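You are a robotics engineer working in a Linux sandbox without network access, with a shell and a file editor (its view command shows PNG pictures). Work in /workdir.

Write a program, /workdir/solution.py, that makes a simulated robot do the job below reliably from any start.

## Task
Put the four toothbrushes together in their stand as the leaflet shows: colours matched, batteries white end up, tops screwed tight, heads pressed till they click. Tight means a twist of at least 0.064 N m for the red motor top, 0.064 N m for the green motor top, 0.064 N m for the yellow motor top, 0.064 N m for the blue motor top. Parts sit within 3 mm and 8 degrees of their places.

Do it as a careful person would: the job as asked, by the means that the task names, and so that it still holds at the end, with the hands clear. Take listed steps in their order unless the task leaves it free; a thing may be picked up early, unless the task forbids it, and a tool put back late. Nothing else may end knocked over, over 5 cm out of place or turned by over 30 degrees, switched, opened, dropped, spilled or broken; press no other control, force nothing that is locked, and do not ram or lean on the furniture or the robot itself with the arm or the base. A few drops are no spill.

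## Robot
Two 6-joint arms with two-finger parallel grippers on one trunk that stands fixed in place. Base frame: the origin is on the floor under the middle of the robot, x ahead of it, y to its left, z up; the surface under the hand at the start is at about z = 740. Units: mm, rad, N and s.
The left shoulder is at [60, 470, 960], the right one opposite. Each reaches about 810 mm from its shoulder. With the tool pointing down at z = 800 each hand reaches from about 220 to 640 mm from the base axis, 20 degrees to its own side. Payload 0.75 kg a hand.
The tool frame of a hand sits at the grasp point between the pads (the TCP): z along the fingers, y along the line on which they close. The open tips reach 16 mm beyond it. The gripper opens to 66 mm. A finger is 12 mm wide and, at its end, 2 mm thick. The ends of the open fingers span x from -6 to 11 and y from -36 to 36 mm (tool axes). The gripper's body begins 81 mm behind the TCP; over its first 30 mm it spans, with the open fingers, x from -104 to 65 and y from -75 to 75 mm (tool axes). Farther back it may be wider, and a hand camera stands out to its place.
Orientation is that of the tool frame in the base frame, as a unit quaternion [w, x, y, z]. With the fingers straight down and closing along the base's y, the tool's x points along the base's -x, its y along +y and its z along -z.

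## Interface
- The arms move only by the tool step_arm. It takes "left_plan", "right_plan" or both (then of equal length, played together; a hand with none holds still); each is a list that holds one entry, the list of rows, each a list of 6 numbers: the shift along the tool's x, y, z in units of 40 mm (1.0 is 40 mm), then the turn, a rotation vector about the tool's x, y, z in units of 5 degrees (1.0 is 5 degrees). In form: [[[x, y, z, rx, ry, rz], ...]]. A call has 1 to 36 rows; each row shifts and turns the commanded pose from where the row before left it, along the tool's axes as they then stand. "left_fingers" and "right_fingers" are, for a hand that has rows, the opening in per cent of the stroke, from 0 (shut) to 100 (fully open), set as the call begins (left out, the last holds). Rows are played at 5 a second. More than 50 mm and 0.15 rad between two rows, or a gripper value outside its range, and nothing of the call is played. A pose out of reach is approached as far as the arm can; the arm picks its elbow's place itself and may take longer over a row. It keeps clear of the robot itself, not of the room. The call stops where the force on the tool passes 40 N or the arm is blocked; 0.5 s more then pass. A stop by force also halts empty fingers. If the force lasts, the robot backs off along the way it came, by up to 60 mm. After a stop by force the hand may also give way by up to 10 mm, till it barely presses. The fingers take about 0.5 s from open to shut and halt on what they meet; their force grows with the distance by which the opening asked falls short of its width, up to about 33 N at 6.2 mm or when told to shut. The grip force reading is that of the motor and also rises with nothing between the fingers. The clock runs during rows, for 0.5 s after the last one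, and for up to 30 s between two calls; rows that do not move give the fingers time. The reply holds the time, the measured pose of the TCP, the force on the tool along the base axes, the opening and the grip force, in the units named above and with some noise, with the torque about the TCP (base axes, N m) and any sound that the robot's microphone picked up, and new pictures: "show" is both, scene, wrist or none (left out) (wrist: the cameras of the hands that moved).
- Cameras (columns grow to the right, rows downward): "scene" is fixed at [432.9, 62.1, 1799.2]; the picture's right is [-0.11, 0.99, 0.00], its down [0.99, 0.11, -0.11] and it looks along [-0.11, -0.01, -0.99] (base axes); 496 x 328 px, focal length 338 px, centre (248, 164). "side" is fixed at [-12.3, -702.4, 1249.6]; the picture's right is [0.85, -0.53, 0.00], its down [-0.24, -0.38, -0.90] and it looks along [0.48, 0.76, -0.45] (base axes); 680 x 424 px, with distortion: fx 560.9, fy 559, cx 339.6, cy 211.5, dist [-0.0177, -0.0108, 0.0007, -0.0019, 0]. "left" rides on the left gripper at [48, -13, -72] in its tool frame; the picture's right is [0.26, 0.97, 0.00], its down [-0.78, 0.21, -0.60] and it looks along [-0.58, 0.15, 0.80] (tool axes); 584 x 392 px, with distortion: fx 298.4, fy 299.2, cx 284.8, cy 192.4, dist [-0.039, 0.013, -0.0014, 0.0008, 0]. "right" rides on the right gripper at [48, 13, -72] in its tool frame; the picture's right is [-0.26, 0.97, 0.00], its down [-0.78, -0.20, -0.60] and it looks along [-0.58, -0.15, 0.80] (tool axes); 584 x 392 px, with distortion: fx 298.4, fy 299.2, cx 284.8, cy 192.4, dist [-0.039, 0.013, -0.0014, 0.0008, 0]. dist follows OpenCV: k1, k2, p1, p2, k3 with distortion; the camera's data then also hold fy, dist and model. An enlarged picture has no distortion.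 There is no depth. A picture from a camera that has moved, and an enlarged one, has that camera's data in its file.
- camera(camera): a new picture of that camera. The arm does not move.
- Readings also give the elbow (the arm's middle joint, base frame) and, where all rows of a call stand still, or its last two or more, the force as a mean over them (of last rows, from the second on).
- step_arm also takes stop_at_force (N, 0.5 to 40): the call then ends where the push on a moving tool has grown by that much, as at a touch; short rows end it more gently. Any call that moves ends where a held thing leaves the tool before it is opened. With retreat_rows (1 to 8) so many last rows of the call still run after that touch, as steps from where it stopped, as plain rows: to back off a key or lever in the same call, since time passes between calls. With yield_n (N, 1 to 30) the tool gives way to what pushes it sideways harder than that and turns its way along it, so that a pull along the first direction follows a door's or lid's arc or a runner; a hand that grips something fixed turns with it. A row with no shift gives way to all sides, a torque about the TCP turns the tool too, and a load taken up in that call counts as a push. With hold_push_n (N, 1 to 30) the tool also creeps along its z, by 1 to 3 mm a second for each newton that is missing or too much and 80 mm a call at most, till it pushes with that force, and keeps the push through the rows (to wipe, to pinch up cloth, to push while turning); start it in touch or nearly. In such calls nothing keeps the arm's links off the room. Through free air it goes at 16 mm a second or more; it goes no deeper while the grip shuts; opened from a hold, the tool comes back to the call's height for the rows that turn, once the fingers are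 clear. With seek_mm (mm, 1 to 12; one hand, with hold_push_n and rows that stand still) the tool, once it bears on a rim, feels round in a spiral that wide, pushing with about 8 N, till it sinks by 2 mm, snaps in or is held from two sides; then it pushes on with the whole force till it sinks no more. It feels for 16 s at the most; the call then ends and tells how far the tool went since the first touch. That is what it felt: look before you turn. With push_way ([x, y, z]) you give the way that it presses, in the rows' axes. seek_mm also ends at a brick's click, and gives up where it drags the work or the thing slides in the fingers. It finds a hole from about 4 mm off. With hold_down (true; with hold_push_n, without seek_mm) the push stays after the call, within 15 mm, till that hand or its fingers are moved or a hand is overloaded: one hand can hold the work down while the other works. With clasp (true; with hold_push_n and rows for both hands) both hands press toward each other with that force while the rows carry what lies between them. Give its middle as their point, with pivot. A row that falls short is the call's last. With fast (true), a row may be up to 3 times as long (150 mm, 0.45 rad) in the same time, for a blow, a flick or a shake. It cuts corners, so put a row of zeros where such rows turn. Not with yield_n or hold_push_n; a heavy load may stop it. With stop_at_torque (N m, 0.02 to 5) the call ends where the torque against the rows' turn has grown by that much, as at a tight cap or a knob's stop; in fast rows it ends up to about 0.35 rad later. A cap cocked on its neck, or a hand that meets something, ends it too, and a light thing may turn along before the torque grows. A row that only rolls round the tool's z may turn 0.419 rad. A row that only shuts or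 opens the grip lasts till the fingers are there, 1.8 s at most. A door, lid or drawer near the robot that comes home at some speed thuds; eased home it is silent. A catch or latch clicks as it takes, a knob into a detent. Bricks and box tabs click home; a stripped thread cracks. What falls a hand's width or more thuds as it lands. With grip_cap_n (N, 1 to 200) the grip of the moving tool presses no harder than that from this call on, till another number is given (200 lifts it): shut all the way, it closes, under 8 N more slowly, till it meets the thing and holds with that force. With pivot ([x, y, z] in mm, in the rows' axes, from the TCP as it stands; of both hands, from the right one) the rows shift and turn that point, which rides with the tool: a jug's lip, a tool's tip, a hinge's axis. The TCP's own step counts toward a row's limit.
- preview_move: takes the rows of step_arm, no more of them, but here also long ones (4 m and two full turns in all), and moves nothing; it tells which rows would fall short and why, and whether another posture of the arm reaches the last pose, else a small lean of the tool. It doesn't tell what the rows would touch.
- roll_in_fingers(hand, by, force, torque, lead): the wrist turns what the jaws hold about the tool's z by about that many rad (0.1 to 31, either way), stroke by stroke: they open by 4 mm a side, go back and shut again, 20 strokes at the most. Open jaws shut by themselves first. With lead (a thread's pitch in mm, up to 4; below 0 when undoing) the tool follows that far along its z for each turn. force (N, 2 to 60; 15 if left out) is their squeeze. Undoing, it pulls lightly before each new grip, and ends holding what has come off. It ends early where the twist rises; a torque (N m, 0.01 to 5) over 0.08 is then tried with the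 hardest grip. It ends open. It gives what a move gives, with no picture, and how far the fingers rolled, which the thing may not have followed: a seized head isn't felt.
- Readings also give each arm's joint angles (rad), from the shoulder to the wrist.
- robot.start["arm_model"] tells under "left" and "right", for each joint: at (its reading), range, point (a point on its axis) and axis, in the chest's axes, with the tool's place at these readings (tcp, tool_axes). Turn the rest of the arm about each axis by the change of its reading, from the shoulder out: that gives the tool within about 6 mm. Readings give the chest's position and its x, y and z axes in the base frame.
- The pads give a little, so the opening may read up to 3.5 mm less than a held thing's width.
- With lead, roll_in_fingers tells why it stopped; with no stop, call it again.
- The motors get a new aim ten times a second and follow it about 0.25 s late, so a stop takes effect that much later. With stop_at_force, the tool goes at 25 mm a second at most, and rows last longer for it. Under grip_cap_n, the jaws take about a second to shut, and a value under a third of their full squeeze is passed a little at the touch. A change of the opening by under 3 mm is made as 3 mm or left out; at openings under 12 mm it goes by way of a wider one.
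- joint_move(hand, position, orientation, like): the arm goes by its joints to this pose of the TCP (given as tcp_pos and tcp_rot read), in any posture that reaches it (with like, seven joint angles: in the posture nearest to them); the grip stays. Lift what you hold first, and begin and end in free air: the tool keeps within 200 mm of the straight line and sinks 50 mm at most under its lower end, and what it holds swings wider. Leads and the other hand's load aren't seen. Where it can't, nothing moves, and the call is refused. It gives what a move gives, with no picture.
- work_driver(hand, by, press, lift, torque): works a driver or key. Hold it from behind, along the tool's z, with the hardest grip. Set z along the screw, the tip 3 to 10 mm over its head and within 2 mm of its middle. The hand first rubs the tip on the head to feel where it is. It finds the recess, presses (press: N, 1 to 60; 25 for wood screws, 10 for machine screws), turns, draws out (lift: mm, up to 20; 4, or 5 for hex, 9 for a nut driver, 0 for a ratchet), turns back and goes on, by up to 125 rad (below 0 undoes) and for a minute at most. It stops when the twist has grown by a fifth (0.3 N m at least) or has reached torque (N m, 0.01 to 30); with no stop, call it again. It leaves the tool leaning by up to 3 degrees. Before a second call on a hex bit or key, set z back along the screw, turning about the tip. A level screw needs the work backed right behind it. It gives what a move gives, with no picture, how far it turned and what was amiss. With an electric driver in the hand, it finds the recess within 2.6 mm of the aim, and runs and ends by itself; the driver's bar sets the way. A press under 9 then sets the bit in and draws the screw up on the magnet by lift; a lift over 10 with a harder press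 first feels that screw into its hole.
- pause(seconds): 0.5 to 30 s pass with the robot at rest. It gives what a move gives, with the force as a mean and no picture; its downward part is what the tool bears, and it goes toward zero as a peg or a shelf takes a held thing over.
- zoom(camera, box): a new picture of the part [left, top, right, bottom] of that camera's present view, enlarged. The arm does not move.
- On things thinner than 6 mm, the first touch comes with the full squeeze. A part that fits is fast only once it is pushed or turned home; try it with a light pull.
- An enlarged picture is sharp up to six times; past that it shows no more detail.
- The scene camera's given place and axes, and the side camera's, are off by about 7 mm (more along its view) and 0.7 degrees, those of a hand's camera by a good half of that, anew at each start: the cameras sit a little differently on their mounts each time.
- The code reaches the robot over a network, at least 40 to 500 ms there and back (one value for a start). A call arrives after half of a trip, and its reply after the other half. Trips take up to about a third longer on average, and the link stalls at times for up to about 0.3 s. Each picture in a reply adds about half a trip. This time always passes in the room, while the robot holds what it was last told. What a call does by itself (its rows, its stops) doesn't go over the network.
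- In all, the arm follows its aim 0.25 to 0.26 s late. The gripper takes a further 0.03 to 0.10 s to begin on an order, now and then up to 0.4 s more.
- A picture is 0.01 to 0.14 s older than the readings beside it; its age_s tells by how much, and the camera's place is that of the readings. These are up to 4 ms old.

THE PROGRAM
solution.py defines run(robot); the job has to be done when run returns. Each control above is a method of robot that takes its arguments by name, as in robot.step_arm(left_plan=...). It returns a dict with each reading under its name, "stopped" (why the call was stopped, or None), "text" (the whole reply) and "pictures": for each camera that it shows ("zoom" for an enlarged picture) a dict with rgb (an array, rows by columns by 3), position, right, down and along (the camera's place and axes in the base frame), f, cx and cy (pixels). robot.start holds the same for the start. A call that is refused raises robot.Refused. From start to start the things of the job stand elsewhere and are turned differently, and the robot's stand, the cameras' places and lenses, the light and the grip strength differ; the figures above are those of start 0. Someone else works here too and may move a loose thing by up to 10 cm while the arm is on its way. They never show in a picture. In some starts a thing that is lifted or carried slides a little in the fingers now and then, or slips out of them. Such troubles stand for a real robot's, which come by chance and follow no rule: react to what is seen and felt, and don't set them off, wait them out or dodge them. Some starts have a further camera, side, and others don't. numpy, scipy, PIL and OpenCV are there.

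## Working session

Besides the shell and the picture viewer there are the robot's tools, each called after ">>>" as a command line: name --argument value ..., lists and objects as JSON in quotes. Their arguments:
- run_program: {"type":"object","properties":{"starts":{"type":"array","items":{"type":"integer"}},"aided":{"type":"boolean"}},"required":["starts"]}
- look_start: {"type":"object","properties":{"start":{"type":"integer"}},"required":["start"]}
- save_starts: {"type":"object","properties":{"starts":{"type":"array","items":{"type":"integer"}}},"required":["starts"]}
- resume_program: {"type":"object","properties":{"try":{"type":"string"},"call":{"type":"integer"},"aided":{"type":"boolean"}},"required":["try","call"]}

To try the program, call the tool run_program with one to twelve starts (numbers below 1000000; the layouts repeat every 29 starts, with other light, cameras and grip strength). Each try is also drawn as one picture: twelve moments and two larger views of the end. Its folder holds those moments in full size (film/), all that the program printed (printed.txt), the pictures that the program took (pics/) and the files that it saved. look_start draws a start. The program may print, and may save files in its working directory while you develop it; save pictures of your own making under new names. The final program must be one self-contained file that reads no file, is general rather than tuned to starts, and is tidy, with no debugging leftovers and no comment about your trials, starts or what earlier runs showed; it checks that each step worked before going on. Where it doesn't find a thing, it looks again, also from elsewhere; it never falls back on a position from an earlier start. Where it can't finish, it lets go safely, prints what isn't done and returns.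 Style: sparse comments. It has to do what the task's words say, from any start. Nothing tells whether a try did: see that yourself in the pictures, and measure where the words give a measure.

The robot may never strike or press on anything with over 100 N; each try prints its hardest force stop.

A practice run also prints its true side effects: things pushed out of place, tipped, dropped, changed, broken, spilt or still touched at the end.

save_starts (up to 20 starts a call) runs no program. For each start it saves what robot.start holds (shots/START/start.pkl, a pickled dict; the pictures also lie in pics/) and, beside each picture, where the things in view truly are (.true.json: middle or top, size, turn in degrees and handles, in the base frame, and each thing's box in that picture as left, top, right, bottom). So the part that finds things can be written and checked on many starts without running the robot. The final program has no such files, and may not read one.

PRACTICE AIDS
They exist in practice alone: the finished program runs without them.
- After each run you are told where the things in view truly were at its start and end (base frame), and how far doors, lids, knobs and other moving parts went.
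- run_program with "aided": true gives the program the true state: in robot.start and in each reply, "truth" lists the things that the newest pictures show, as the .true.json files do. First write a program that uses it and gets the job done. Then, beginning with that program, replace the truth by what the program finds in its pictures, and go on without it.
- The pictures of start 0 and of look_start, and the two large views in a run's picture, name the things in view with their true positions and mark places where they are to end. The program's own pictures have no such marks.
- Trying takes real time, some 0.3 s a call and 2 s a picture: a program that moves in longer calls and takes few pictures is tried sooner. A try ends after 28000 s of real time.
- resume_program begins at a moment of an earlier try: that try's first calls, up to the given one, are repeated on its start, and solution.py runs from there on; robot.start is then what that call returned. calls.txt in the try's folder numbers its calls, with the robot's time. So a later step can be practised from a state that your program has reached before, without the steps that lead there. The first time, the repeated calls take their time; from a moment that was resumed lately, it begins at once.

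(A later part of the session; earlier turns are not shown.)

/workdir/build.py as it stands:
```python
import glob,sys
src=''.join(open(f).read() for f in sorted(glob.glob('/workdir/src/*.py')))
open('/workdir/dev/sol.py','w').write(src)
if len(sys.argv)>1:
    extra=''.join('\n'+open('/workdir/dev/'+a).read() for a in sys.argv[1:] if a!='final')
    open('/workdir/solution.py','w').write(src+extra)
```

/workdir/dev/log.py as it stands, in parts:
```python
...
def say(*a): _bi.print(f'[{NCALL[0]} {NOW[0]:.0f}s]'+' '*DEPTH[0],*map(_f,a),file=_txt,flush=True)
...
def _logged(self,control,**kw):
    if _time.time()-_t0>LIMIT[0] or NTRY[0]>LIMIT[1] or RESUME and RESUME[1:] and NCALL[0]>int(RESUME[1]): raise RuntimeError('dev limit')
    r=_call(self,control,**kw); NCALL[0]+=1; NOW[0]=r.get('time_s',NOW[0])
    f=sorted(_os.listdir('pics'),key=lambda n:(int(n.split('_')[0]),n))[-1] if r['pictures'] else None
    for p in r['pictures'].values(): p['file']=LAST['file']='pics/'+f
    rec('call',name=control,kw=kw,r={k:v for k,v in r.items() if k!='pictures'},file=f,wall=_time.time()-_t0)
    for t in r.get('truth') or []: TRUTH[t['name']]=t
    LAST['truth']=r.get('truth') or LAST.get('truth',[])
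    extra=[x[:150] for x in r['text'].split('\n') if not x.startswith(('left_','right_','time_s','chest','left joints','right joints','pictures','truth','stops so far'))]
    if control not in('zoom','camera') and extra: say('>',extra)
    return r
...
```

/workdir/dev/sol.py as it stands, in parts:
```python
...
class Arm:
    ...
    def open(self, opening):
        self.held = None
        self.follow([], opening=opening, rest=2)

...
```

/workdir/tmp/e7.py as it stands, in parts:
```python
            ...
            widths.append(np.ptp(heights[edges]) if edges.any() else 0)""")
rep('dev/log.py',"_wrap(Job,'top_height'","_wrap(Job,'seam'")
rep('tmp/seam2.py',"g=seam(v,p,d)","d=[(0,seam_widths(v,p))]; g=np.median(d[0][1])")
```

```bash
cd /workdir && sed -n 874,935p runs/041_start157/log.txt | cut -c1-200; cat src/40_arm.py
```

```text
[936 2175s] === MOUNT head green brush
[936 2175s]  plan head left cost 3.85 take 10 give 10 open 24.10 tip s 10.11 
[938 2186s]  view 1003_left innov [ 0.5 -0.4  0.1] nudge [ 0.4 -0.4  0.1]
[939 2186s]  measure head True moved [ 0.8 -0.5  0.1] tilt 1 nudge [ 0.4 -0.4  0.1] [0.81, 0.19, 0.8, 0.81, 0.38, 0.1, 0.31, 0.8] 
[939 2186s]  plan head left cost 3.56 take 10 give 10 open 24.10 tip s 10.11 
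[941 2191s]  settle [0.4 0.4 0.3] n 2 bend 1.18
[942 2192s]  settle [-0.3 -0.2 -0.1] n 1 bend 1.17
[943 2194s]  closed 13.00 32.90
[944 2196s]  insert
[945 2199s]   offer
[945 2199s]    draw way [-0.7 -0.7  0. ] lean 0.00
[946 2204s]     view 1012_right innov [-0.5 -0.1 -0.3] nudge [-0.4 -0.1 -0.3]
[946 2204s]    watch right from [ -68. -229.   97.]
[947 2204s]    view 1013_left innov [-0.7 -1.6 -0.3] nudge [-0.7 -1.6 -0.2]
[947 2204s]    align right [0.7 0.1 0.8] [0.84]
[947 2204s]    align left [ 0.1 -0.8  0. ] [0.64]
[947 2204s]    held True foot [ 0.1 -0.1  0.2] turn [-1.3  0.8  2.2] [0.87, 0.57, 0.82, 0.7, 0.54, 0.61] [0.6, 0.5] 
[947 2204s]    draw way [-0.7 -0.7  0. ] lean 0.00
[950 2207s]    align left [0. 0. 0.] [0.47]
[950 2207s]    align right [-1.   0.8  1.3] [0.73]
[950 2207s]    held True foot [-0.5 -0.2 -0.4] turn [ 0.1 -0.   0.4] [0.91, 0.65, 0.9, 0.78, 0.56, 0.66] [0.59, 0.8] 
[951 2209s]    settle [-0.   0.1  0.2] n 1 bend 0.68
[954 2214s]    bear 2.50  moved [ 0.3 -1.2 -6.1] foot [ -0.1  -0.5 143.2] F [-0.4, 2.2, 4.9] Tq [-0.05, -0.02, -0.02]
[957 2218s]   > ['heard: snap']
[958 2219s]  press True [-0.1  0.9 -8.6]
[961 2222s]    align right [ 0.1 -0.1 -0.2] [0.71]
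[961 2222s]   glimpse head True [ 0.1  0.4 -0.9] [ 0.6 -0.3 -0.7] [0.96, 0.96, 0.68, 0.37, 0.82, 0.91, 0.96, 0.22, 0.72] 
[961 2222s]  inspect green brush True
[961 2222s] plan head right cost 4.20 take 20 give 20 open 24.10 tip s 10.42 
[961 2222s] === MOUNT head yellow brush
[961 2222s]  plan head right cost 4.20 take 20 give 20 open 24.10 tip s 10.42 
[963 2233s]  view 1029_right innov [-0.1 -0.9  2.4] nudge [-0.1 -0.9  2.3]
[964 2233s]  measure head True moved [1.8 0.6 0. ] tilt 0 nudge [-0.1 -0.9  2.8] [0.72, 0.28, 0.71, 0.71, 0.44, 0.53, 0.06, 0.73] 
[964 2233s]  plan head right cost 3.83 take 20 give 20 open 24.10 tip s 10.42 
[965 2236s]  settle [1.6 0.8 2.4] n 1 bend 1.43
[967 2240s]  settle [ 0.1 -0.4  1.2] n 2 bend 1.34
[968 2241s]  settle [ 0.9 -1.1  0.9] n 1 bend 1.33
[969 2243s]  closed 12.80 33.10
[970 2244s]  insert
[971 2248s]   offer
[971 2248s]    draw way [-0.7  0.7  0. ] lean 0.00
[972 2253s]     view 1038_left innov [-1.2 -0.7  0.6] nudge [-1.2 -0.7  0.5]
[972 2253s]    watch left from [-66. 231.  98.]
[973 2253s]    view 1039_right innov [-0.6 -0.2 -1. ] nudge [-0.5 -0.2 -1. ]
[973 2253s]    align left [0.2 0.  0.1] [0.78]
[973 2253s]    align right [-1.1 -0.  -0.8] [0.83]
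[973 2253s]    held True foot [-1.7 -0.3  0.8] turn [-0.8  0.8  5.3] [0.82, 0.57, 0.78, 0.74, 0.58, 0.81] [0.82, 0.48] 
[973 2253s]    draw way [-0.7  0.7  0. ] lean 0.00
[976 2256s]    align left [-0.3  0.  -0.3] [0.8]
[976 2256s]    align right [ 1.1 -0.2  1.1] [0.76]
[976 2256s]    held True foot [-1.  -0.6  1. ] turn [-0.  -0.   0.5] [0.84, 0.62, 0.71, 0.74, 0.59, 0.79] [0.86, 0.42] 
[978 2260s]    settle [0.3 0.2 0.7] n 2 bend 0.90
[980 2263s]    bear 2.50  moved [ 0.8  1.4 -4.5] foot [  0.4   0.8 144.4] F [-0.6, -1.7, 4.9] Tq [0.15, -0.1, 0.01]
[985 2270s]   > ['heard: snap']
[986 2271s]  press True [ 0.5 -0.2 -9.7]
[989 2274s]    align left [ 1.   0.4 -0.2] [0.61]
[989 2274s]   glimpse head True [0.4 0.  0.1] [ 0.  -0.7  0.3] [0.96, 0.95, 0.95, 0.43, 0.83, 0.96, 0.78, 0.83, 0.72] 
[989 2274s]  inspect yellow brush True
[989 2274s] PRINT All four toothbrushes are put together.
[991 2284s] END wall 4380.58 cpu 164.05


# ---------------------------------------------------------------- arms

UPPER_ARM, FOREARM, HAND = np.array([59.55, 0, 300]), 300.0, 199.744
TOOL = rot_y(np.pi / 2)
DOWN = rot_y(np.pi)
STROKE = 66.0
JOINTS = [0, 1, 3, 4, 5, 6]
# calibration: shift of the base, joint offsets, sag of the joints per N m, camera mount
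SPREAD = np.r_[[12, 12, 6], np.array([2, 1, 1, 4, 2, 3]) * DEG,
               np.array([1e-3, 0.04, 0.08, 0.5, 0.5, 0.5]) * DEG, [4, 4, 6], [0.45 * DEG] * 3]
SOFTNESS = 1e-3 / np.array([200, 270, 450, 150, 300, 20])
SLACK = certainty([0.3, 0.3, 0.3, 0.07, 0.07, 0.07])


class Link:
    """The robot, its latest readings, and whether a click has been heard."""

    def __init__(self, robot):
        self.robot, self.readings, self.clicked = robot, robot.start, False

    def call(self, control, **arguments):
        try:
            reply = getattr(self.robot, control)(**arguments)
        except self.robot.Refused as refusal:
            raise Trouble(f'{control} was refused: {refusal}') from None
        if 'left_tcp_pos' in reply:
            self.readings = reply
        self.clicked = self.clicked or bool(re.search('heard:.*(snap|click)', reply['text']))
        return reply


class Arm:
    """An arm with its calibration. q are true joint angles, read and command those of the motors."""

    def __init__(self, link, side):
        self.link, self.side, self.sign = link, side, 1 if side == 'right' else -1
        start = link.readings
        model = start['arm_model'][side]
        self.shoulder = np.add(start['chest position'], model['point'][1]).round()
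        self.low, self.high = np.array(model['range'])[JOINTS].T
        self.mount = inv(self.read_pose()) @ camera_pose(start['pictures'][side])
        self.fix, self.spread = np.zeros(len(SPREAD)), np.diag(SPREAD ** 2)
        self.sightings = []
        self.opening, self.held, self.hold = STROKE, None, None
        self.nudge, self.doubt = np.zeros(3), 4 * np.eye(3)
        self.refresh()
        self.command, self.sense, self.wider = self.read, np.ones(6), np.zeros(6)

    def reading(self, name):
        return self.link.readings[f'{self.side}_{name}']

    def outward(self, point):
        """The way in which the arm stretches a little as it bears down on a point."""
        return unit((point - self.shoulder) * [1, 1, 0])

    def read_pose(self):
        return pose(Rotation.from_quat(np.roll(self.reading('tcp_rot'), -1)).as_matrix(),
                    self.reading('tcp_pos'))

    def chain(self, q):
        """The tool's pose, a point on each joint's axis, and the axes."""
        s = self.sign
        R1 = rot_z(s * q[0])
        elbow = self.shoulder + R1 @ rot_y(q[1]) @ UPPER_ARM
        R3 = R1 @ rot_y(q[1] + q[2] - np.pi / 2)
        wrist = elbow + FOREARM * R3[:, 0]
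        R5 = R3 @ rot_x(s * q[3]) @ rot_y(q[4])
        T = pose(R5 @ rot_x(s * q[5]) @ TOOL, wrist + HAND * R5[:, 0])
        return (T, np.array([self.shoulder, self.shoulder, elbow, wrist, wrist, wrist]),
                np.array([s * UP, R1[:, 1], R1[:, 1], s * R3[:, 0], R5[:, 1], s * R5[:, 0]]))

    def jacobian(self, q, about):
        _, points, axes = self.chain(q)
        return np.vstack([np.cross(axes, about - self.base - points).T, axes.T])

    def weight(self, q):
        """Roughly the torque of gravity at each joint."""
        T, points, axes = self.chain(q)
        moment = np.zeros((6, 3))
        for mass, centre, joints in ((0.8, 0.3 * points[1] + 0.7 * points[2], 2),
                                     (0.8, points[2:4].mean(0), 3),
                                     (0.9, apply(T, [-8, 0, -105]), 6)):
            moment[:joints] += mass * (centre - points[:joints])
        return 0.00981 * (moment[:, 0] * axes[:, 1] - moment[:, 1] * axes[:, 0])

    def error(self, q):
        return self.fix[3:9] + self.fix[9:15] * self.weight(q)

    @property
    def base(self):
        return self.fix[:3] + self.nudge

    def tool(self, q):
        return shifted(self.chain(q)[0], self.base)

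    @property
    def camera(self):
        """The camera's pose in the tool's axes."""
        return self.mount @ pose(exp_rot(self.fix[18:]), self.fix[15:18])

    def solve_all(self, T):
        """Joint angles for poses of the tool, and the room that they leave to every limit."""
        x, y, z = np.moveaxis(T[..., :3, 3] - self.base - HAND * T[..., :3, 2] - self.shoulder, -1, 0)
        a, r = norm(UPPER_ARM), np.hypot(x, y)
        d = np.hypot(r, z)
        lean = np.arctan2(r, z) - np.arccos(np.clip((a * a + d * d - FOREARM ** 2) / (2 * a * d), -1, 1))
        heading, pitch = np.arctan2(y, x), np.arctan2(a * np.cos(lean) - z, r - a * np.sin(lean))
        M = np.swapaxes(rot_z(heading) @ rot_y(pitch), -1, -2) @ T[..., :3, :3] @ TOOL.T
        q2, s = lean - np.arctan2(UPPER_ARM[0], UPPER_ARM[2]), self.sign
        q = np.stack([s * heading, q2, pitch + np.pi / 2 - q2, s * np.arctan2(M[..., 1, 0], -M[..., 2, 0]),
                      np.arccos(np.clip(M[..., 0, 0], -1, 1)), s * np.arctan2(M[..., 0, 1], M[..., 0, 2])], -1)
        motors = q - self.fix[3:9]
        room = np.minimum(motors - self.low, self.high - motors).min(-1)
        return q, np.min([room, (a + FOREARM - 1 - d) / 100, (r - 110) / 200, (q[..., 4] - 0.2) / 2], 0)

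    def solve(self, T, margin=0.05):
        q, room = self.solve_all(T)
        return q if room > margin else None

    def refresh(self):
        """Take in the readings; the tool's pose adds digits to the joint angles."""
        q, T = np.array(self.reading('joint angles'))[JOINTS], self.read_pose()
        model = self.chain(q)[0]
        scale = np.array([10] * 3 + [1600] * 3)
        J = self.jacobian(q, model[:3, 3] + self.base) * scale[:, None]
        self.read = q + np.linalg.solve(J.T @ J + np.eye(6) * 1e7,
                                        J.T @ (twist(model, T, model[:3, 3]) * scale))
        self.q = self.read + self.error(self.read)
        self.T = self.tool(self.q)
        if self.held:
            self.held.T = self.T @ self.hold

    def balls(self, opening=0):
        """The hand and what it holds, in the tool's axes."""
        hand = hand_balls(max(self.reading('gripper_width'), opening), self.sign)
        return np.vstack([hand, self.held.balls(self.hold)]) if self.held else hand

    def bulk(self, *poses):
        """The forearm and the hand as balls, as they stand and at more poses."""
        balls = []
        for T in (self.T, *poses):
            elbow, wrist = self.chain(self.solve_all(T)[0])[1][2:4] + self.base
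            balls += [np.c_[np.linspace(elbow, wrist, 8), np.full(8, 42)], placed(T, self.balls())]
        return np.vstack(balls)

    def aim(self, target, distance, R, down=-0.25):
        """The pose with these axes from which the camera sees the target ahead of the fingers."""
        C = self.camera
        return pose(R, target - R @ (distance * C[:3, :3] @ unit([0, down, 1]) + C[:3, 3]))

    def correct(self, shift):
        """Take the hand to lie this far from where it was thought to be, until it travels on."""
        self.nudge = self.nudge + shift
        self.refresh()

    def camera_at(self, read):
        """The camera's true pose at these motor angles and its change with the calibration."""
        q = read + self.error(read)
        T = self.tool(q) @ self.camera
        J = self.jacobian(q, T[:3, 3])
        return T, np.hstack([np.eye(6, 3), J, J * self.weight(read), np.kron(np.eye(2), T[:3, :3])])

    def learn(self, read, T, H, g):
        """Add a sighting of the stand and fit the calibration to all of them."""
        slack = H @ np.linalg.inv(H + SLACK)
        self.sightings.append((read, T, H - slack @ H, g - slack @ g))
        self.nudge = np.zeros(3)
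        for _ in range(4 if len(self.sightings) < 10 else 1):
            A, b = np.diag(SPREAD ** -2.0), -self.fix / SPREAD ** 2
            for read, T, H, g in self.sightings:
                model, J = self.camera_at(read)
                off = twist(T, model, T[:3, 3])
                trust = 1 if len(self.sightings) < 10 else 1 / (1 + off @ H @ off / 60)
                A, b = A + trust * J.T @ H @ J, b + trust * J.T @ (g - H @ off)
            self.spread = np.linalg.inv(A)
            self.fix = self.fix + self.spread @ b
        self.refresh()

    def lag(self, q, sense):
        """How far friction leaves the motors from their command as they turn up (1) or down (-1)."""
        load = self.weight(q)[1]
        return np.where(sense > 0, [-2.3, -1.3 * load, -5.5, -2, 0.5, -3],
                        [2.3, 3.7 * load, 2.5, 2, 4, 3]) * 1e-3 - sense * self.wider

    def follow(self, path, opening=None, rest=0, free=True, **options):
        """Go through true joint angles, one to a row, with commands that take up the friction."""
        at, before, commands = self.read, self.sense, [self.command]
        for q in path:
            want = q - self.error(q)
            moves = np.abs(want - at) > 8e-4
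            self.sense = np.where(moves, np.sign(want - at), self.sense)
            at = np.where(moves, want, at)
            commands.append(np.where(moves, at - self.lag(q, self.sense), commands[-1]))
        reply = self.play(commands + commands[-1:] * rest, opening, **options)
        if free:
            surprise = (self.read - at) * (commands[-1] != commands[0])
            self.command = self.command + 0.55 * surprise
            self.wider = np.clip(self.wider - 0.06 * surprise * (self.sense - before), -1.5e-3, 6e-3)
        return reply

    def play(self, commands, opening=None, show=None, **options):
        """Send a chain of motor commands, of which the first is the present one."""
        rows, A = [], self.chain(commands[0])[0]
        for a, b in zip(commands, commands[1:]):
            D, roll = inv(A) @ self.chain(b)[0], (a == b)[:5].all()
            count = int(max(norm(D[:3, 3]) / 44, norm(log_rot(D[:3, :3])) / (0.4 if roll else 0.135))) + 1
            for k in range(1, count + 1):
                B = self.chain(a + (b - a) * k / count)[0]
                D, A = inv(A) @ B, B
                rows.append(np.r_[D[:3, 3] / 40, log_rot(D[:3, :3]) / (5 * DEG)].round(9).tolist())
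        if opening is not None and not self.held:
            self.opening = float(np.clip(opening, 0, STROKE))
            options[f'{self.side}_fingers'] = 100 * self.opening / STROKE
        rows = rows or [[0.0] * 6]
        while rows:
            batch, rows = rows[:36], rows[36:]
            if show and not rows:
                options['show'] = show
            reply = self.link.call('step_arm', **{f'{self.side}_plan': [batch]}, **options)
            if reply['stopped']:
                break
        self.refresh()
        self.command = commands[-1]
        if reply['stopped']:
            self.command = self.read
        elif 'hold_push_n' in options:
            self.recover_command(A[:3, :3])
        if reply['stopped'] and 'hold_push_n' not in options:
            raise Trouble(reply['stopped'])
        return reply

    def recover_command(self, R):
        """A push has moved the command. It has kept its axes R; the joints with little play tell the rest."""
        guess = self.read - self.lag(self.q, self.sense)
        J = self.jacobian(guess, np.zeros(3))[3:]
        gain = J.T * np.array([2, 14, 6, 3, 3, 4])[:, None] ** 2
        self.command = guess + gain @ np.linalg.solve(J @ gain, log_rot(R @ self.chain(guess)[0][:3, :3].T))

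    def straight(self, T, step=20, start=None):
        """Joint angles along the straight way to a pose, or None."""
        A = self.T if start is None else start
        d = twist(A, T, A[:3, 3])
        count = int(max(norm(d[:3]) / step, norm(d[3:]) / 0.1)) + 1
        path = [self.solve(twisted(A, d * k / count, A[:3, 3]), -0.05) for k in range(count + 1)]
        if any(q is None for q in path) or np.abs(np.diff(path, axis=0)).max() > 0.6:
            return None
        return path[1:]

    def swing(self, q, start=None):
        """Joint angles along an even turn of all joints, easing out at the end."""
        q0 = self.q if start is None else start
        poses = [self.chain(q0 + (q - q0) * t)[0] for t in np.linspace(0, 1, 7)]
        steps = np.array([twist(a, b, a[:3, 3]) for a, b in zip(poses, poses[1:])])
        count = int(6 * max(norm(steps[:, :3]).max() / 40, norm(steps[:, 3:]).max() / 0.13)) + 1
        return [q0 + (q - q0) * t for t in np.r_[1:count, count - 0.3, count] / count]

    def foot(self, T):
        """The point that fine moves are for: the foot of the held part, else the grasp point."""
        return (T @ self.hold if self.held else T)[:3, 3]

    def line(self, T, step=20, **options):
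        """Go straight. The shoulder has much play, so the other joints spare it a small turn back."""
        path = self.straight(T, step)
        if path is None:
            raise Trouble('the straight way is out of reach')
        ahead = (np.array(path)[:, 1] - self.q[1]) * self.sense[1]
        behind = np.maximum.accumulate(np.maximum(ahead, 0)) - ahead
        if behind.max() < 0.01:
            K = np.linalg.inv(self.jacobian(path[-1], self.foot(T))) * [0.15, 0.15, 0.7, 0.01, 0.01, 0.01]
            path = path + np.outer(behind * self.sense[1], K @ K[1] / (K[1] @ K[1]))
        return self.follow(path, **options)

    def settle(self, T, step, across, along, way=UP, **options):
        """Go to a pose, and correct till it is met closely enough across a way and along it."""
        self.line(T, step, rest=1, **options)
        for count in range(7):
            off = self.foot(T) - self.foot(self.T)
            if norm(np.cross(off, way)) < across and abs(off @ way) < along or count > 2 and norm(off) < along + 6:
                return
            self.line(shifted(T, -np.clip(off @ way, -along / 2, along / 2) * way), rest=1)
        raise Trouble(f'the {self.side} hand does not get to its place')

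    def close(self, width, force=200):
        self.follow([], opening=0, rest=3, grip_cap_n=force)
        if not self.grips(width):
            raise Trouble('the fingers did not close on the part')

    def grips(self, width):
        return -3.5 < self.reading('gripper_width') - width < 1.5

    def open(self, opening):
        self.held = None
        self.follow([], opening=opening, rest=2)

    def bear_down(self, force, path=(), rest=0, **options):
        """Keep pushing straight down, through a path or at rest. The shoulder's play is taken up first."""
        self.sense = np.where(np.arange(6) == 1, 1, self.sense)
        play = (self.read - self.lag(self.q, self.sense) - self.command) * (np.arange(6) == 1)
        if play[1] > 0.008:
            self.play([self.command, self.command + play])
        return self.follow(path, rest=rest, free=False, hold_push_n=force,
                           push_way=(-self.T[2, :3]).tolist(), **options)

    def draw(self, poses, rest):
        """Go through some poses while bearing down lightly, and go on bearing down."""
        path, start = [], self.T
        for T in poses:
            T = shifted(T, (self.foot(self.T) - self.foot(T))[2] * UP)
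            leg, start = self.straight(T, 1.6, start), T
            if leg is None:
                raise Trouble('the straight way is out of reach')
            path += leg
        path = np.array(path)
        path[:, 1] = np.maximum.accumulate(np.maximum(path[:, 1], self.q[1]))
        self.bear_down(2.5, [self.q] * 2 + list(path), rest)

    def press(self, forces, depth):
        """Press straight down with one force after the other, till it clicks or has sunk by a depth; then ease off."""
        start, trim = self.T, np.zeros(6)
        J = self.jacobian(self.q, start[:3, 3])
        self.sense = np.where(J[2] < 0, 1, -1)
        lag = self.lag(self.q, self.sense)
        for force in forces:
            if self.link.clicked or start[2, 3] - self.T[2, 3] > depth:
                break
            T = shifted(start, (self.T[2, 3] - start[2, 3]) * UP)
            q = self.solve_all(T)[0]
            try:
                self.play([self.command] + [q - self.error(q) - lag - force * SOFTNESS * J[2] + trim] * 3)
            except Trouble:
                break
            trim += 0.7 * np.linalg.solve(J, twist(self.T, T, T[:3, 3]) * [1, 1, 0, 1, 1, 1])
        self.play([self.command] + [self.read - lag] * 2)
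```

```bash
cd /workdir && python3 - <<'E'
s=open('dev/log.py').read()
a="    extra=[x[:150]"
b="""    if r.get('truth') and _os.path.exists('/workdir/tmp/heads.txt'): say('TRUTH',control,*[f"{t['name'][-8:]} {np.round(t['centre'],1)} t{t['tilt']} y{t['yaw']}|" for t in r['truth'] if 'head' in t['name'] and t['centre'][2]>900])
"""
if 'heads.txt' not in s:
    s=s.replace(a,b+a)
open('dev/log.py','w').write(s)
E
touch tmp/heads.txt; echo /workdir/runs/041_start157/state_936.pkl > tmp/resume.txt; python3 build.py log.py; grep -n "^93[5-7]\b" runs/041_start157/calls.txt | cut -c1-200; ls runs/041_start157 | head -30
```

```text
935:935 2175.4 s step_arm
936:936 2175.5 s zoom
937:937 2181.8 s step_arm
calls.txt
film
film.png
log.pkl
log.txt
pics
printed.txt
solution.py
state_111.pkl
state_150.pkl
state_174.pkl
state_196.pkl
state_218.pkl
state_245.pkl
state_267.pkl
state_294.pkl
state_325.pkl
state_363.pkl
state_391.pkl
state_419.pkl
state_43.pkl
state_444.pkl
state_473.pkl
state_500.pkl
state_525.pkl
state_550.pkl
state_596.pkl
state_653.pkl
state_66.pkl
state_737.pkl
```

>>> resume_program --try "041_start157" --call 936 --aided true

```text
start 157: the program ran to its end; ended at 2284 s after 54 calls; force stops 0; side effects: none; picture: runs/042_start157/film.png
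truly, at the start (base frame, mm): red brush handle middle [506.0, 317.0, 790.0], turned 121.0 degrees; purple battery middle [354.0, -40.0, 775.0], turned 160.0 degrees; red name ring middle [338.0, -8.0, 754.0], turned 165.0 degrees; green brush handle middle [455.0, 180.0, 790.0], turned -36.0 degrees; purple battery middle [405.0, 347.0, 765.0], turned -150.0 degrees; green name ring middle [427.0, 239.0, 754.0], turned -164.0 degrees; yellow brush handle middle [468.0, -295.0, 790.0], turned 127.0 degrees; purple battery middle [324.0, -283.0, 775.0], turned -27.0 degrees; yellow name ring middle [416.0, -305.0, 754.0], turned 133.0 degrees; blue brush handle middle [523.0, -303.0, 790.0], turned 96.0 degrees; purple battery middle [329.0, -131.0, 775.0], turned 151.0 degrees; blue name ring middle [291.0, -25.0, 748.0], turned 90.0 degrees; red motor top middle [582.0, 266.0, 753.0], turned -5.0 degrees; white brush head middle [513.0, 183.0, 784.0], turned -90.0 degrees; green motor top middle [609.0, 293.0, 753.0], turned 166.0 degrees; white brush head middle [513.0, 243.0, 784.0], turned -90.0 degrees
truly, at the end (base frame, mm): red brush handle middle [436.0, 103.0, 798.0], turned 34.0 degrees; purple battery middle [434.0, 40.0, 821.0], turned 22.0 degrees; red name ring middle [436.0, 104.0, 889.0], turned 162.0 degrees; green brush handle middle [435.0, 40.0, 798.0], turned 147.0 degrees; purple battery middle [435.0, 103.0, 821.0], turned 63.0 degrees; green name ring middle [435.0, 40.0, 889.0], turned 175.0 degrees; yellow brush handle middle [435.0, -22.0, 798.0], turned 178.0 degrees; purple battery middle [434.0, -84.0, 821.0], turned -11.0 degrees; yellow name ring middle [435.0, -22.0, 889.0], turned 17.0 degrees; blue brush handle middle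 [434.0, -84.0, 798.0], turned -10.0 degrees; purple battery middle [435.0, -22.0, 821.0], turned -37.0 degrees; blue name ring middle [434.0, -84.0, 889.0], turned -25.0 degrees; red motor top middle [436.0, 103.0, 868.0], turned 45.0 degrees; white brush head middle [433.0, 40.0, 928.0], turned -84.0 degrees; green motor top middle [435.0, 40.0, 868.0], turned 106.0 degrees; white brush head middle [434.0, 103.0, 927.0], turned -90.0 degrees
[988] All four toothbrushes are put together.
```

```bash
cd /workdir && grep -v "settle\|align\|view\|draw way" runs/042_start157/log.txt | cut -c1-260
```

```text
[936 0s] plan head left cost 3.85 take 10 give 10 open 24.10 tip s 10.11 
[936 0s] === MOUNT head green brush
[936 0s]  plan head left cost 3.85 take 10 give 10 open 24.10 tip s 10.11 
[937 2182s]  TRUTH step_arm ush head [434. 103. 927.] t0 y-90.0|
[938 2186s]  TRUTH step_arm ush head [434. 103. 927.] t0 y-90.0|
[939 2186s]    TRUTH zoom ush head [434. 103. 927.] t0 y-90.0|
[939 2186s]  measure head True moved [0.3 0.1 0.1] tilt 1 nudge [ 0.   0.  -0.2] [0.8, 0.28, 0.81, 0.71, 0.34, 0.17, 0.29, 0.79] TRUE [514.0, 183.0, 784.0] t0 y-90.0
[939 2186s]  plan head left cost 3.59 take 10 give 10 open 24.10 tip s 10.11 
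[940 2190s]   TRUTH step_arm ush head [434. 103. 927.] t0 y-90.0|
[941 2192s]   TRUTH step_arm ush head [434. 103. 927.] t0 y-90.0|
[942 2193s]   TRUTH step_arm ush head [434. 103. 927.] t0 y-90.0|
[942 2193s]  closed 13.00 33.10
[943 2195s]  TRUTH step_arm ush head [434. 103. 927.] t0 y-90.0|
[943 2195s]  insert
[944 2198s]   TRUTH step_arm ush head [432.  39. 966.] t1 y-90.0| ush head [434. 103. 927.] t0 y-90.0|
[944 2198s]   offer
[945 2204s]     TRUTH step_arm ush head [433.  39. 966.] t1 y-90.0| ush head [434. 103. 927.] t0 y-90.0|
[945 2204s]    watch right from [ -67. -230.   97.]
[946 2204s]    TRUTH camera ush head [433.  39. 966.] t1 y-90.0| ush head [434. 103. 927.] t0 y-90.0|
[946 2204s]    held True foot [ 0.9  0.1 -0.8] turn [0.1 0.1 0.1] [0.88, 0.6, 0.8, 0.76, 0.54, 0.64] [0.62, 0.59] TRUE [433.0, 39.0, 966.0] t1 y-90.0
[947 2207s]    TRUTH step_arm ush head [434.  40. 951.] t0 y-89.0| ush head [434. 103. 927.] t0 y-90.0|
[948 2207s]     TRUTH zoom ush head [434.  40. 951.] t0 y-89.0| ush head [434. 103. 927.] t0 y-90.0|
[949 2207s]     TRUTH zoom ush head [434.  40. 952.] t0 y-89.0| ush head [434. 103. 927.] t0 y-90.0|
[949 2207s]    held True foot [ 0.   0.1 -0.3] turn [ 0.1 -0.   0.1] [0.9, 0.68, 0.91, 0.89, 0.63, 0.69] [0.61, 0.85] TRUE [434.0, 40.0, 952.0] t0 y-89.0
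[950 2210s]     TRUTH step_arm ush head [432.  42. 946.] t0 y-90.0| ush head [434. 103. 927.] t0 y-90.0|
[951 2211s]    TRUTH step_arm ush head [433.  41. 943.] t0 y-90.0| ush head [434. 103. 927.] t0 y-90.0|
[952 2212s]     TRUTH step_arm ush head [432.  42. 940.] t0 y-90.0| ush head [434. 103. 927.] t0 y-90.0|
[953 2214s]     TRUTH step_arm ush head [433.  41. 938.] t1 y-90.0| ush head [434. 103. 927.] t0 y-90.0|
[953 2214s]    bear 2.50  moved [ 0.3 -0.6 -4.9] foot [  0.3  -0.8 145. ] F [1.8, -3.1, 6.2] Tq [0.14, 0.14, 0.03]
[954 2215s]   TRUTH step_arm ush head [433.  42. 933.] t0 y-90.0| ush head [434. 103. 927.] t0 y-90.0|
[955 2217s]   TRUTH step_arm ush head [432.  42. 928.] t0 y-90.0| ush head [434. 103. 927.] t0 y-90.0|
[955 2217s]   > ['heard: snap']
[956 2218s]   TRUTH step_arm ush head [432.  42. 928.] t0 y-90.0| ush head [434. 103. 927.] t0 y-90.0|
[956 2218s]  press True [-0.6  1.4 -9.2]
[957 2219s]  TRUTH step_arm ush head [432.  41. 928.] t0 y-90.0| ush head [434. 103. 927.] t0 y-90.0|
[958 2221s]  TRUTH step_arm ush head [432.  41. 928.] t0 y-90.0| ush head [434. 103. 927.] t0 y-90.0|
[959 2221s]     TRUTH zoom ush head [432.  41. 928.] t0 y-90.0| ush head [434. 103. 927.] t0 y-90.0|
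[959 2221s]   glimpse head True [-0.   0.2  0.6] [ 0.4  0.1 -0.7] [0.94, 0.94, 0.85, 0.73, 0.82, 0.91, 0.94, 0.78, 0.72] TRUE [432.0, 41.0, 928.0] t0 y-90.0
[959 2221s]  inspect green brush True
[959 2221s] plan head right cost 4.20 take 20 give 20 open 24.10 tip s 10.42 
[959 2221s] === MOUNT head yellow brush
[959 2221s]  plan head right cost 4.20 take 20 give 20 open 24.10 tip s 10.42 
[960 2228s]  TRUTH step_arm ush head [433.  40. 928.] t0 y-84.0| ush head [434. 103. 927.] t0 y-90.0|
[961 2232s]  TRUTH step_arm ush head [433.  40. 928.] t0 y-84.0| ush head [434. 103. 927.] t0 y-90.0|
[962 2232s]    TRUTH zoom ush head [433.  40. 928.] t0 y-84.0| ush head [434. 103. 927.] t0 y-90.0|
[962 2232s]  measure head True moved [ 1.1 -0.1  0. ] tilt 0 nudge [-0.1 -1.1  1.9] [0.76, 0.21, 0.76, 0.75, 0.44, 0.17, 0.17, 0.76] TRUE [433.0, 40.0, 928.0] t0 y-84.0
[962 2232s]  plan head right cost 3.81 take 20 give 20 open 24.10 tip s 10.42 
[963 2235s]   TRUTH step_arm ush head [433.  40. 928.] t0 y-84.0| ush head [434. 103. 927.] t0 y-90.0|
[964 2238s]   TRUTH step_arm ush head [433.  40. 928.] t0 y-84.0| ush head [434. 103. 927.] t0 y-90.0|
[965 2239s]   TRUTH step_arm ush head [433.  40. 928.] t0 y-84.0| ush head [434. 103. 927.] t0 y-90.0|
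[966 2240s]   TRUTH step_arm ush head [433.  40. 928.] t0 y-84.0| ush head [434. 103. 927.] t0 y-90.0|
[967 2241s]   TRUTH step_arm ush head [433.  40. 928.] t0 y-84.0| ush head [434. 103. 927.] t0 y-90.0|
[968 2243s]   TRUTH step_arm ush head [433.  40. 928.] t0 y-84.0| ush head [434. 103. 927.] t0 y-90.0|
[968 2243s]  closed 13.00 32.60
[969 2244s]  TRUTH step_arm ush head [433.  40. 928.] t0 y-84.0| ush head [434. 103. 927.] t0 y-90.0|
[969 2244s]  insert
[970 2248s]   TRUTH step_arm ush head [433.  40. 928.] t0 y-84.0| ush head [434. 103. 927.] t0 y-90.0|
[970 2248s]   offer
[971 2253s]     TRUTH step_arm ush head [433.  40. 928.] t0 y-84.0| ush head [434. 103. 927.] t0 y-90.0|
[971 2253s]    watch left from [-67. 232.  98.]
[972 2253s]    TRUTH camera ush head [433.  40. 928.] t0 y-84.0| ush head [434. 103. 927.] t0 y-90.0|
[972 2253s]    held True foot [-1.2 -0.   1.9] turn [0.2 0.4 3.1] [0.86, 0.54, 0.69, 0.73, 0.58, 0.71] [0.74, 0.41] TRUE [433.0, 40.0, 928.0] t0 y-84.0
[973 2256s]    TRUTH step_arm ush head [433.  40. 928.] t0 y-84.0| ush head [434. 103. 927.] t0 y-90.0|
[974 2256s]     TRUTH zoom ush head [433.  40. 928.] t0 y-84.0| ush head [434. 103. 927.] t0 y-90.0|
[975 2256s]     TRUTH zoom ush head [433.  40. 928.] t0 y-84.0| ush head [434. 103. 927.] t0 y-90.0|
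[975 2256s]    held True foot [ 0.2 -0.  -1. ] turn [0.  0.4 0.5] [0.85, 0.52, 0.62, 0.8, 0.56, 0.67] [0.73, 0.51] TRUE [433.0, 40.0, 928.0] t0 y-84.0
[976 2259s]     TRUTH step_arm ush head [433.  40. 928.] t0 y-84.0| ush head [434. 103. 927.] t0 y-90.0|
[977 2260s]     TRUTH step_arm ush head [433.  40. 928.] t0 y-84.0| ush head [434. 103. 927.] t0 y-90.0|
[978 2261s]     TRUTH step_arm ush head [433.  40. 928.] t0 y-84.0| ush head [434. 103. 927.] t0 y-90.0|
[979 2262s]    TRUTH step_arm ush head [433.  40. 928.] t0 y-84.0| ush head [434. 103. 927.] t0 y-90.0|
[980 2264s]     TRUTH step_arm ush head [433.  40. 928.] t0 y-84.0| ush head [434. 103. 927.] t0 y-90.0|
[980 2264s]    bear 2.50  moved [ 0.6  1.4 -2.9] foot [  0.1   1.2 144.6] F [1.8, 2.3, 6.4] Tq [0.09, -0.05, -0.01]
[981 2266s]   TRUTH step_arm ush head [433.  40. 928.] t0 y-84.0| ush head [434. 103. 927.] t0 y-90.0|
[982 2267s]   TRUTH step_arm ush head [433.  40. 928.] t0 y-84.0| ush head [434. 103. 927.] t0 y-90.0|
[983 2268s]   TRUTH step_arm ush head [433.  40. 928.] t0 y-84.0| ush head [434. 103. 927.] t0 y-90.0|
[984 2270s]   TRUTH step_arm ush head [433.  40. 928.] t0 y-84.0| ush head [434. 103. 927.] t0 y-90.0|
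[984 2270s]   > ['heard: snap']
[985 2271s]   TRUTH step_arm ush head [433.  40. 928.] t0 y-84.0| ush head [434. 103. 927.] t0 y-90.0|
[985 2271s]  press True [-0.4 -1.7 -9.6]
[986 2272s]  TRUTH step_arm ush head [433.  40. 928.] t0 y-84.0| ush head [434. 103. 927.] t0 y-90.0|
[987 2274s]  TRUTH step_arm ush head [433.  40. 928.] t0 y-84.0| ush head [434. 103. 927.] t0 y-90.0|
[988 2274s]     TRUTH zoom ush head [433.  40. 928.] t0 y-84.0| ush head [434. 103. 927.] t0 y-90.0|
[988 2274s]   glimpse head True [ 0.1 -0.2 -0.5] [-0.1 -0.8  0.4] [0.96, 0.96, 0.26, 0.25, 0.82, 0.95, 0.74, 0.81, 0.74] TRUE [433.0, 40.0, 928.0] t0 y-84.0
[988 2274s]  inspect yellow brush True
[988 2274s] PRINT All four toothbrushes are put together.
[989 2279s] TRUTH step_arm ush head [433.  40. 928.] t0 y-84.0| ush head [434. 103. 927.] t0 y-90.0|
[990 2284s] TRUTH step_arm ush head [433.  40. 928.] t0 y-84.0| ush head [434. 103. 927.] t0 y-90.0|
[990 2284s] END wall 4424.39 cpu 14.54
```

```bash
cd /workdir/dev && cat util.py | head -40; cat ../tmp/near.py | head -40; cat ../src/38_hand.py; sed -n 1,110p ../src/55_plans.py
```

```text
import sys,json,glob,pickle,os; sys.path.insert(0,'/workdir'); sys.path.insert(0,'/workdir/dev')
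from sol import *
import sol
from mont import mont
np.set_printoptions(precision=2,suppress=True,linewidth=170)
def loadpic(f):
    p=json.load(open(f[:-4]+'.json')); p['rgb']=cv2.imread(f)[:,:,::-1].copy(); return p
def canvas(v,k=1): return cv2.resize(np.clip(v.rgb[:,:,::-1]*255,0,255).astype(np.uint8),None,fx=k,fy=k,interpolation=cv2.INTER_CUBIC)
def dots(im,v,X,col=(255,0,255),k=1):
    for u in v.project(X[v.depth(X)>5]): cv2.circle(im,tuple(np.round(((u+.5)*k-.5)*8).astype(int)),5,col,-1,cv2.LINE_AA,3)
    return im
def load(run):
    out=[]
    with open(run+'/log.pkl','rb') as f:
        while True:
            try: out.append(pickle.load(f))
            except (EOFError,pickle.UnpicklingError): return out

def logview(run,x):
    v=View(loadpic(run+'/'+x['file']),x['gains']); v.T=x['T']
    if 'hidden' in x: v.hidden=np.unpackbits(x['hidden'])[:v.hidden.size].reshape(v.hidden.shape).astype(v.hidden.dtype)
    return v
def showfit(v,parts,k=1):
    im=canvas(v,k)
    for p in parts: dots(im,v,p.edges(v).X,k=k)
    return im
def renew_part(p):
    if p.kind=='brush':
        kinds,slack=p.kinds,p.slack; p.kinds,p.solids,p.length=[],[],0
        for k in kinds: p.add(k)
        p.slack=slack; p.__dict__.setdefault('draws',[])
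        if os.environ.get('NOSHAFT') and 'top' in kinds: p.solids[2].colours[-1]=''
    else: p.solids=SHAPES[p.kind]
    return p
def renew(job):
    for p in job.world.parts+list(job.world.brushes.values()): renew_part(p)
    job.__dict__.setdefault('gone',[]); return job
import sys; sys.path.insert(0,'/workdir/dev')
from util import *
for S in sys.argv[1:]:
    run=glob.glob(f'/workdir/runs/{S}*')[-1]; L=load(run)
    s=max(int(f.split('_')[-1][:-4]) for f in glob.glob(run+'/state_*.pkl'))
    job=Job.__new__(Job); job.__dict__.update(pickle.load(open(f'{run}/state_{s}.pkl','rb'))); renew(job); g=job.world.brushes['green']; out=[]
    for x in L:
        if x['kind']=='call' and x['n']>s-3 and x['name']=='step_arm':
            job.link.readings=x['r']
            for a in job.arms:
                if a.side+'_plan' in x['kw']:
                    a.refresh(); B=placed(a.T,hand_balls(a.reading('gripper_width'),a.sign)); d=g.distance(B[:,:3])-B[:,3]; k=d.argmin()
                    if d[k]<22: out.append(f"{x['n']}{a.side[0]}:{d[k]:.0f}"+(str(apply(inv(a.T),B[k,:3]).round().astype(int)) if d[k]<9 else ''))
    print(run[-3:],*out)


# ---------------------------------------------------------------- the hand's shape

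# rows of z, half width, thickness, and how far the inner face stands back
FINGER = np.array([(16.5, 6.2, 2.2, 0), (-32, 22, 21, 8), (-48, 28, 24, 9), (-74, 23, 24, 12)])


def finger_corners(opening, side):
    return np.array([[1 + way * x, side * (opening / 2 + y), z] for z, half, thick, back in FINGER
                     for x, y in ((half - 0.85 * back, back), (half - 0.3 * back, thick)) for way in (-1, 1)])


def finger_balls():
    balls, z = [], 15.3
    while z > -70:
        half, thick = (np.interp(-z, -FINGER[:, 0], FINGER[:, k]) for k in (1, 2))
        r = 0.55 * thick
        balls += [(1 + x, 0.57 * thick, z, r) for x in np.linspace(-1, 1, 3) * (half - 0.85 * r)]
        z -= 1.2 * r + 1.5
    return np.array(balls)


FINGER_BALLS = finger_balls()
BODY_BALLS = np.array([(x, y, -85, 17) for x in (-13, 13) for y in np.linspace(-61, 61, 9)]
                      + [(x, y, z, 19) for x, z in ((-93, -109), (-71, -120)) for y in (-9, 9)]
                      + [(-40, 0, -120, 16)] + [(0, 0, z, 31) for z in range(-110, -201, -18)])


def hand_balls(opening, sign):
    """The hand as balls in the tool's axes: rows of x, y, z and radius."""
    finger = FINGER_BALLS + [0, opening / 2, 0, 0]
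    camera = [(52, 14 * sign, -82, 13), (34, 12 * sign, -88, 8)]
    return np.vstack([finger, finger * [1, -1, 1, 1], camera, BODY_BALLS])


# ---------------------------------------------------------------- planning

AMPLE = 25.0
TILTS, SPINS = np.arange(-170, 181, 10) * DEG, np.arange(0, 360, 10) * DEG
# grips: height on the part's axis, how far the finger tips reach past it, spare opening, cost
GRIPS = {'handle': [(58, 10, 10, 0), (58, 6, 10, 0.5), (46, 9, 10, 0.6), (56, 3, 6, 2), (26, 5, 7, 2)],
         'battery': [(36, 6, 10, 0), (35, 3.5, 10, 0.4), (34, 2, 6, 1.5), (20, 3, 7, 2)],
         'top': [(30, 10, 10, 0), (30, 6, 10, 0.5), (37, 7, 8, 1), (30, 3, 6, 2), (11, 4, 6, 2.5)],
         'ring': [(4.4, 5, 10, 0), (4.4, 2.8, 10, 0), (5.2, 1.8, 10, 0.3), (6.2, 0.8, 10, 0.8), (6.2, 1, 5, 2),
                  (3.6, 1.8, 10, 0.6), (2.6, 0.8, 10, 1)],
         'head': [(17, 7, 10, 0), (16, 3.5, 10, 0.6), (17, 5, 6, 1.5)]}
# a part is drawn across its entry with a lean, so that its low edge catches: the lean, and from where to where
LEAN = {'handle': 7 * DEG, 'battery': 10 * DEG, 'top': -7 * DEG, 'ring': 0, 'head': 0}
DRAW = {'handle': (-1.8, 1.5), 'battery': (-1.8, 5), 'top': (-3, 8), 'ring': (0, 0), 'head': (0, 0)}
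# straight moves at a grasp: back along the fingers, and up
PICKING = [(0, 0), (15, 0), (35, 0), (65, 0), (0, 20), (0, 45)]
PLACING = [(0, 0), (0, 20), (0, 45), (0, 70)]


def tool_axes(heading, tilt):
    return rot_z(heading) @ rot_y(-tilt) @ DOWN


def grasp(height, depth, heading, tilt):
    """The tool's pose in the axes of a part."""
    R = tool_axes(heading, tilt)
    return pose(R, np.multiply.outer(height, UP) + (np.asarray(depth)[..., None] - 16) * R[..., 2])


def backed(T, back, up=0):
    return shifted(T, up * UP - back * T[..., :3, 2])


def grasps(kind):
    """All grasps of a part by grip, tilt and spin, their openings and what they cost in themselves."""
    height, depth, spare, cost = np.array(GRIPS[kind]).T[..., None, None]
    G = grasp(height, depth, SPINS, TILTS[:, None])
    cost = cost + np.zeros(G.shape[:3])
    if kind == 'head':
        on_bristles = (np.abs(np.sin(SPINS)) > 0.52) & (np.abs(TILTS)[:, None] < 55 * DEG)
        cost += np.where(on_bristles, np.inf, 2 * np.sin(SPINS) ** 2)
    return G, WIDTH[kind] + spare.ravel(), cost


class World:
    """Everything that stands on the table."""

    def __init__(self, stand):
        self.stand, self.parts, self.leaflet, self.cloths = stand, [], None, None
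        self.brushes = {c: Brush(c, stand.hole(c, FLOOR)) for c in stand.colours}

    def things(self, *without):
        return [t for t in self.parts + list(self.brushes.values()) if t.solids and t not in without]

    def perched(self, part):
        return any(brush.bears(part) for brush in self.brushes.values())

    def bare(self, spots):
        """The spots of the table that neither a cloth nor the leaflet covers."""
        X = spots + TABLE * UP
        return spots[(self.cloths.distance(X) > 8) & (self.leaflet.distance(X) > 8)]

    def fixtures(self, X):
        """The distance from the wall at the table's left end and from the robot's platform and bases."""
        x, y, z = np.moveaxis(X, -1, 0)
        return np.min([590 - apply(inv(self.stand.T), X)[..., 1], np.maximum(x - 200, z - 845),
                       np.maximum(np.hypot(x - 60, np.abs(y) - 470) - 105, z - 1000)], 0)

    def room(self, T, balls, skip=(), other=None, ground=True):
        """The room that balls leave as they ride with each of the poses T. other are more balls."""
        X, r = apply(T, balls[:, :3]), balls[:, 3]
        room = np.full(X.shape[:-1], AMPLE)
        if ground and len(X):
            room = np.min([room, (self.stand.distance(X) - r) * np.where(r < 4.5, 8, 1), self.fixtures(X) - r], 0)
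        if self.leaflet and len(X):
            soft = self.cloths.distance(X) - r
            room = np.min([room, self.leaflet.distance(X) - r + 2, 4 + np.maximum(soft, soft / 6)], 0)
        low, high = X.min((0, 1), initial=np.inf), X.max((0, 1), initial=-np.inf)
        for thing in self.things(*skip):
            middle, reach = thing.middle, thing.length / 2 + 8 + AMPLE
            if norm(middle - np.clip(middle, low, high)) < reach + r.max():
                near = norm(X - middle) < reach + r
                steady = 2 * (abs(thing.axis[2]) < 0.5)
                room[near] = np.minimum(room[near], thing.distance(X[near]) - (near * r)[near] + steady)
        for ball in () if other is None else other:
            if norm(ball[:3] - np.clip(ball[:3], low, high)) < AMPLE + ball[3] + r.max():
                room = np.minimum(room, norm(X - ball[:3]) - r - ball[3] - 3)
        return room.min(-1)

    def cost(self, arm, T, opening, moves, skip=(), other=None, margin=0):
        """How awkward tool poses are for an arm, with the straight moves that start at them."""
        shape, T = T.shape[:-2], T.reshape(-1, 4, 4)
        cost, balls = np.full(len(T), np.inf), hand_balls(opening, arm.sign)
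        q, slack = arm.solve_all(T)
        good = np.flatnonzero((slack > 0.03) & (T[:, 2, 2] < 0.4))
        room, least = np.full(len(T), AMPLE), np.full(len(T), 0.5)
        for move in moves:
            moved = backed(T[good], *move)
            there, spare = arm.solve_all(moved)
            room[good] = np.minimum(room[good], self.room(moved, balls, skip, other) - margin)
            least[good] = np.minimum(least[good], spare)
            good = good[(spare > 0.01) & (np.abs(there - q[good]).max(-1) < 1) & (room[good] > -1.5)]
        tight = 8 / np.maximum(room[good], 1.5) + 4 * np.maximum(1.5 - room[good], 0)
        cramped = 0.08 / np.minimum(slack[good], 0.5) + 0.04 / least[good] + 100 * np.maximum(0.08 - slack[good], 0)
        cost[good] = (tight + cramped + 0.15 * np.abs(q[good, 3]) + 0.05 * np.abs(q[good, 5])
                      + 0.4 / (q[good, 2] - 0.19) ** 2 + 1 + T[good, 2, 2])
        return cost.reshape(shape)
```

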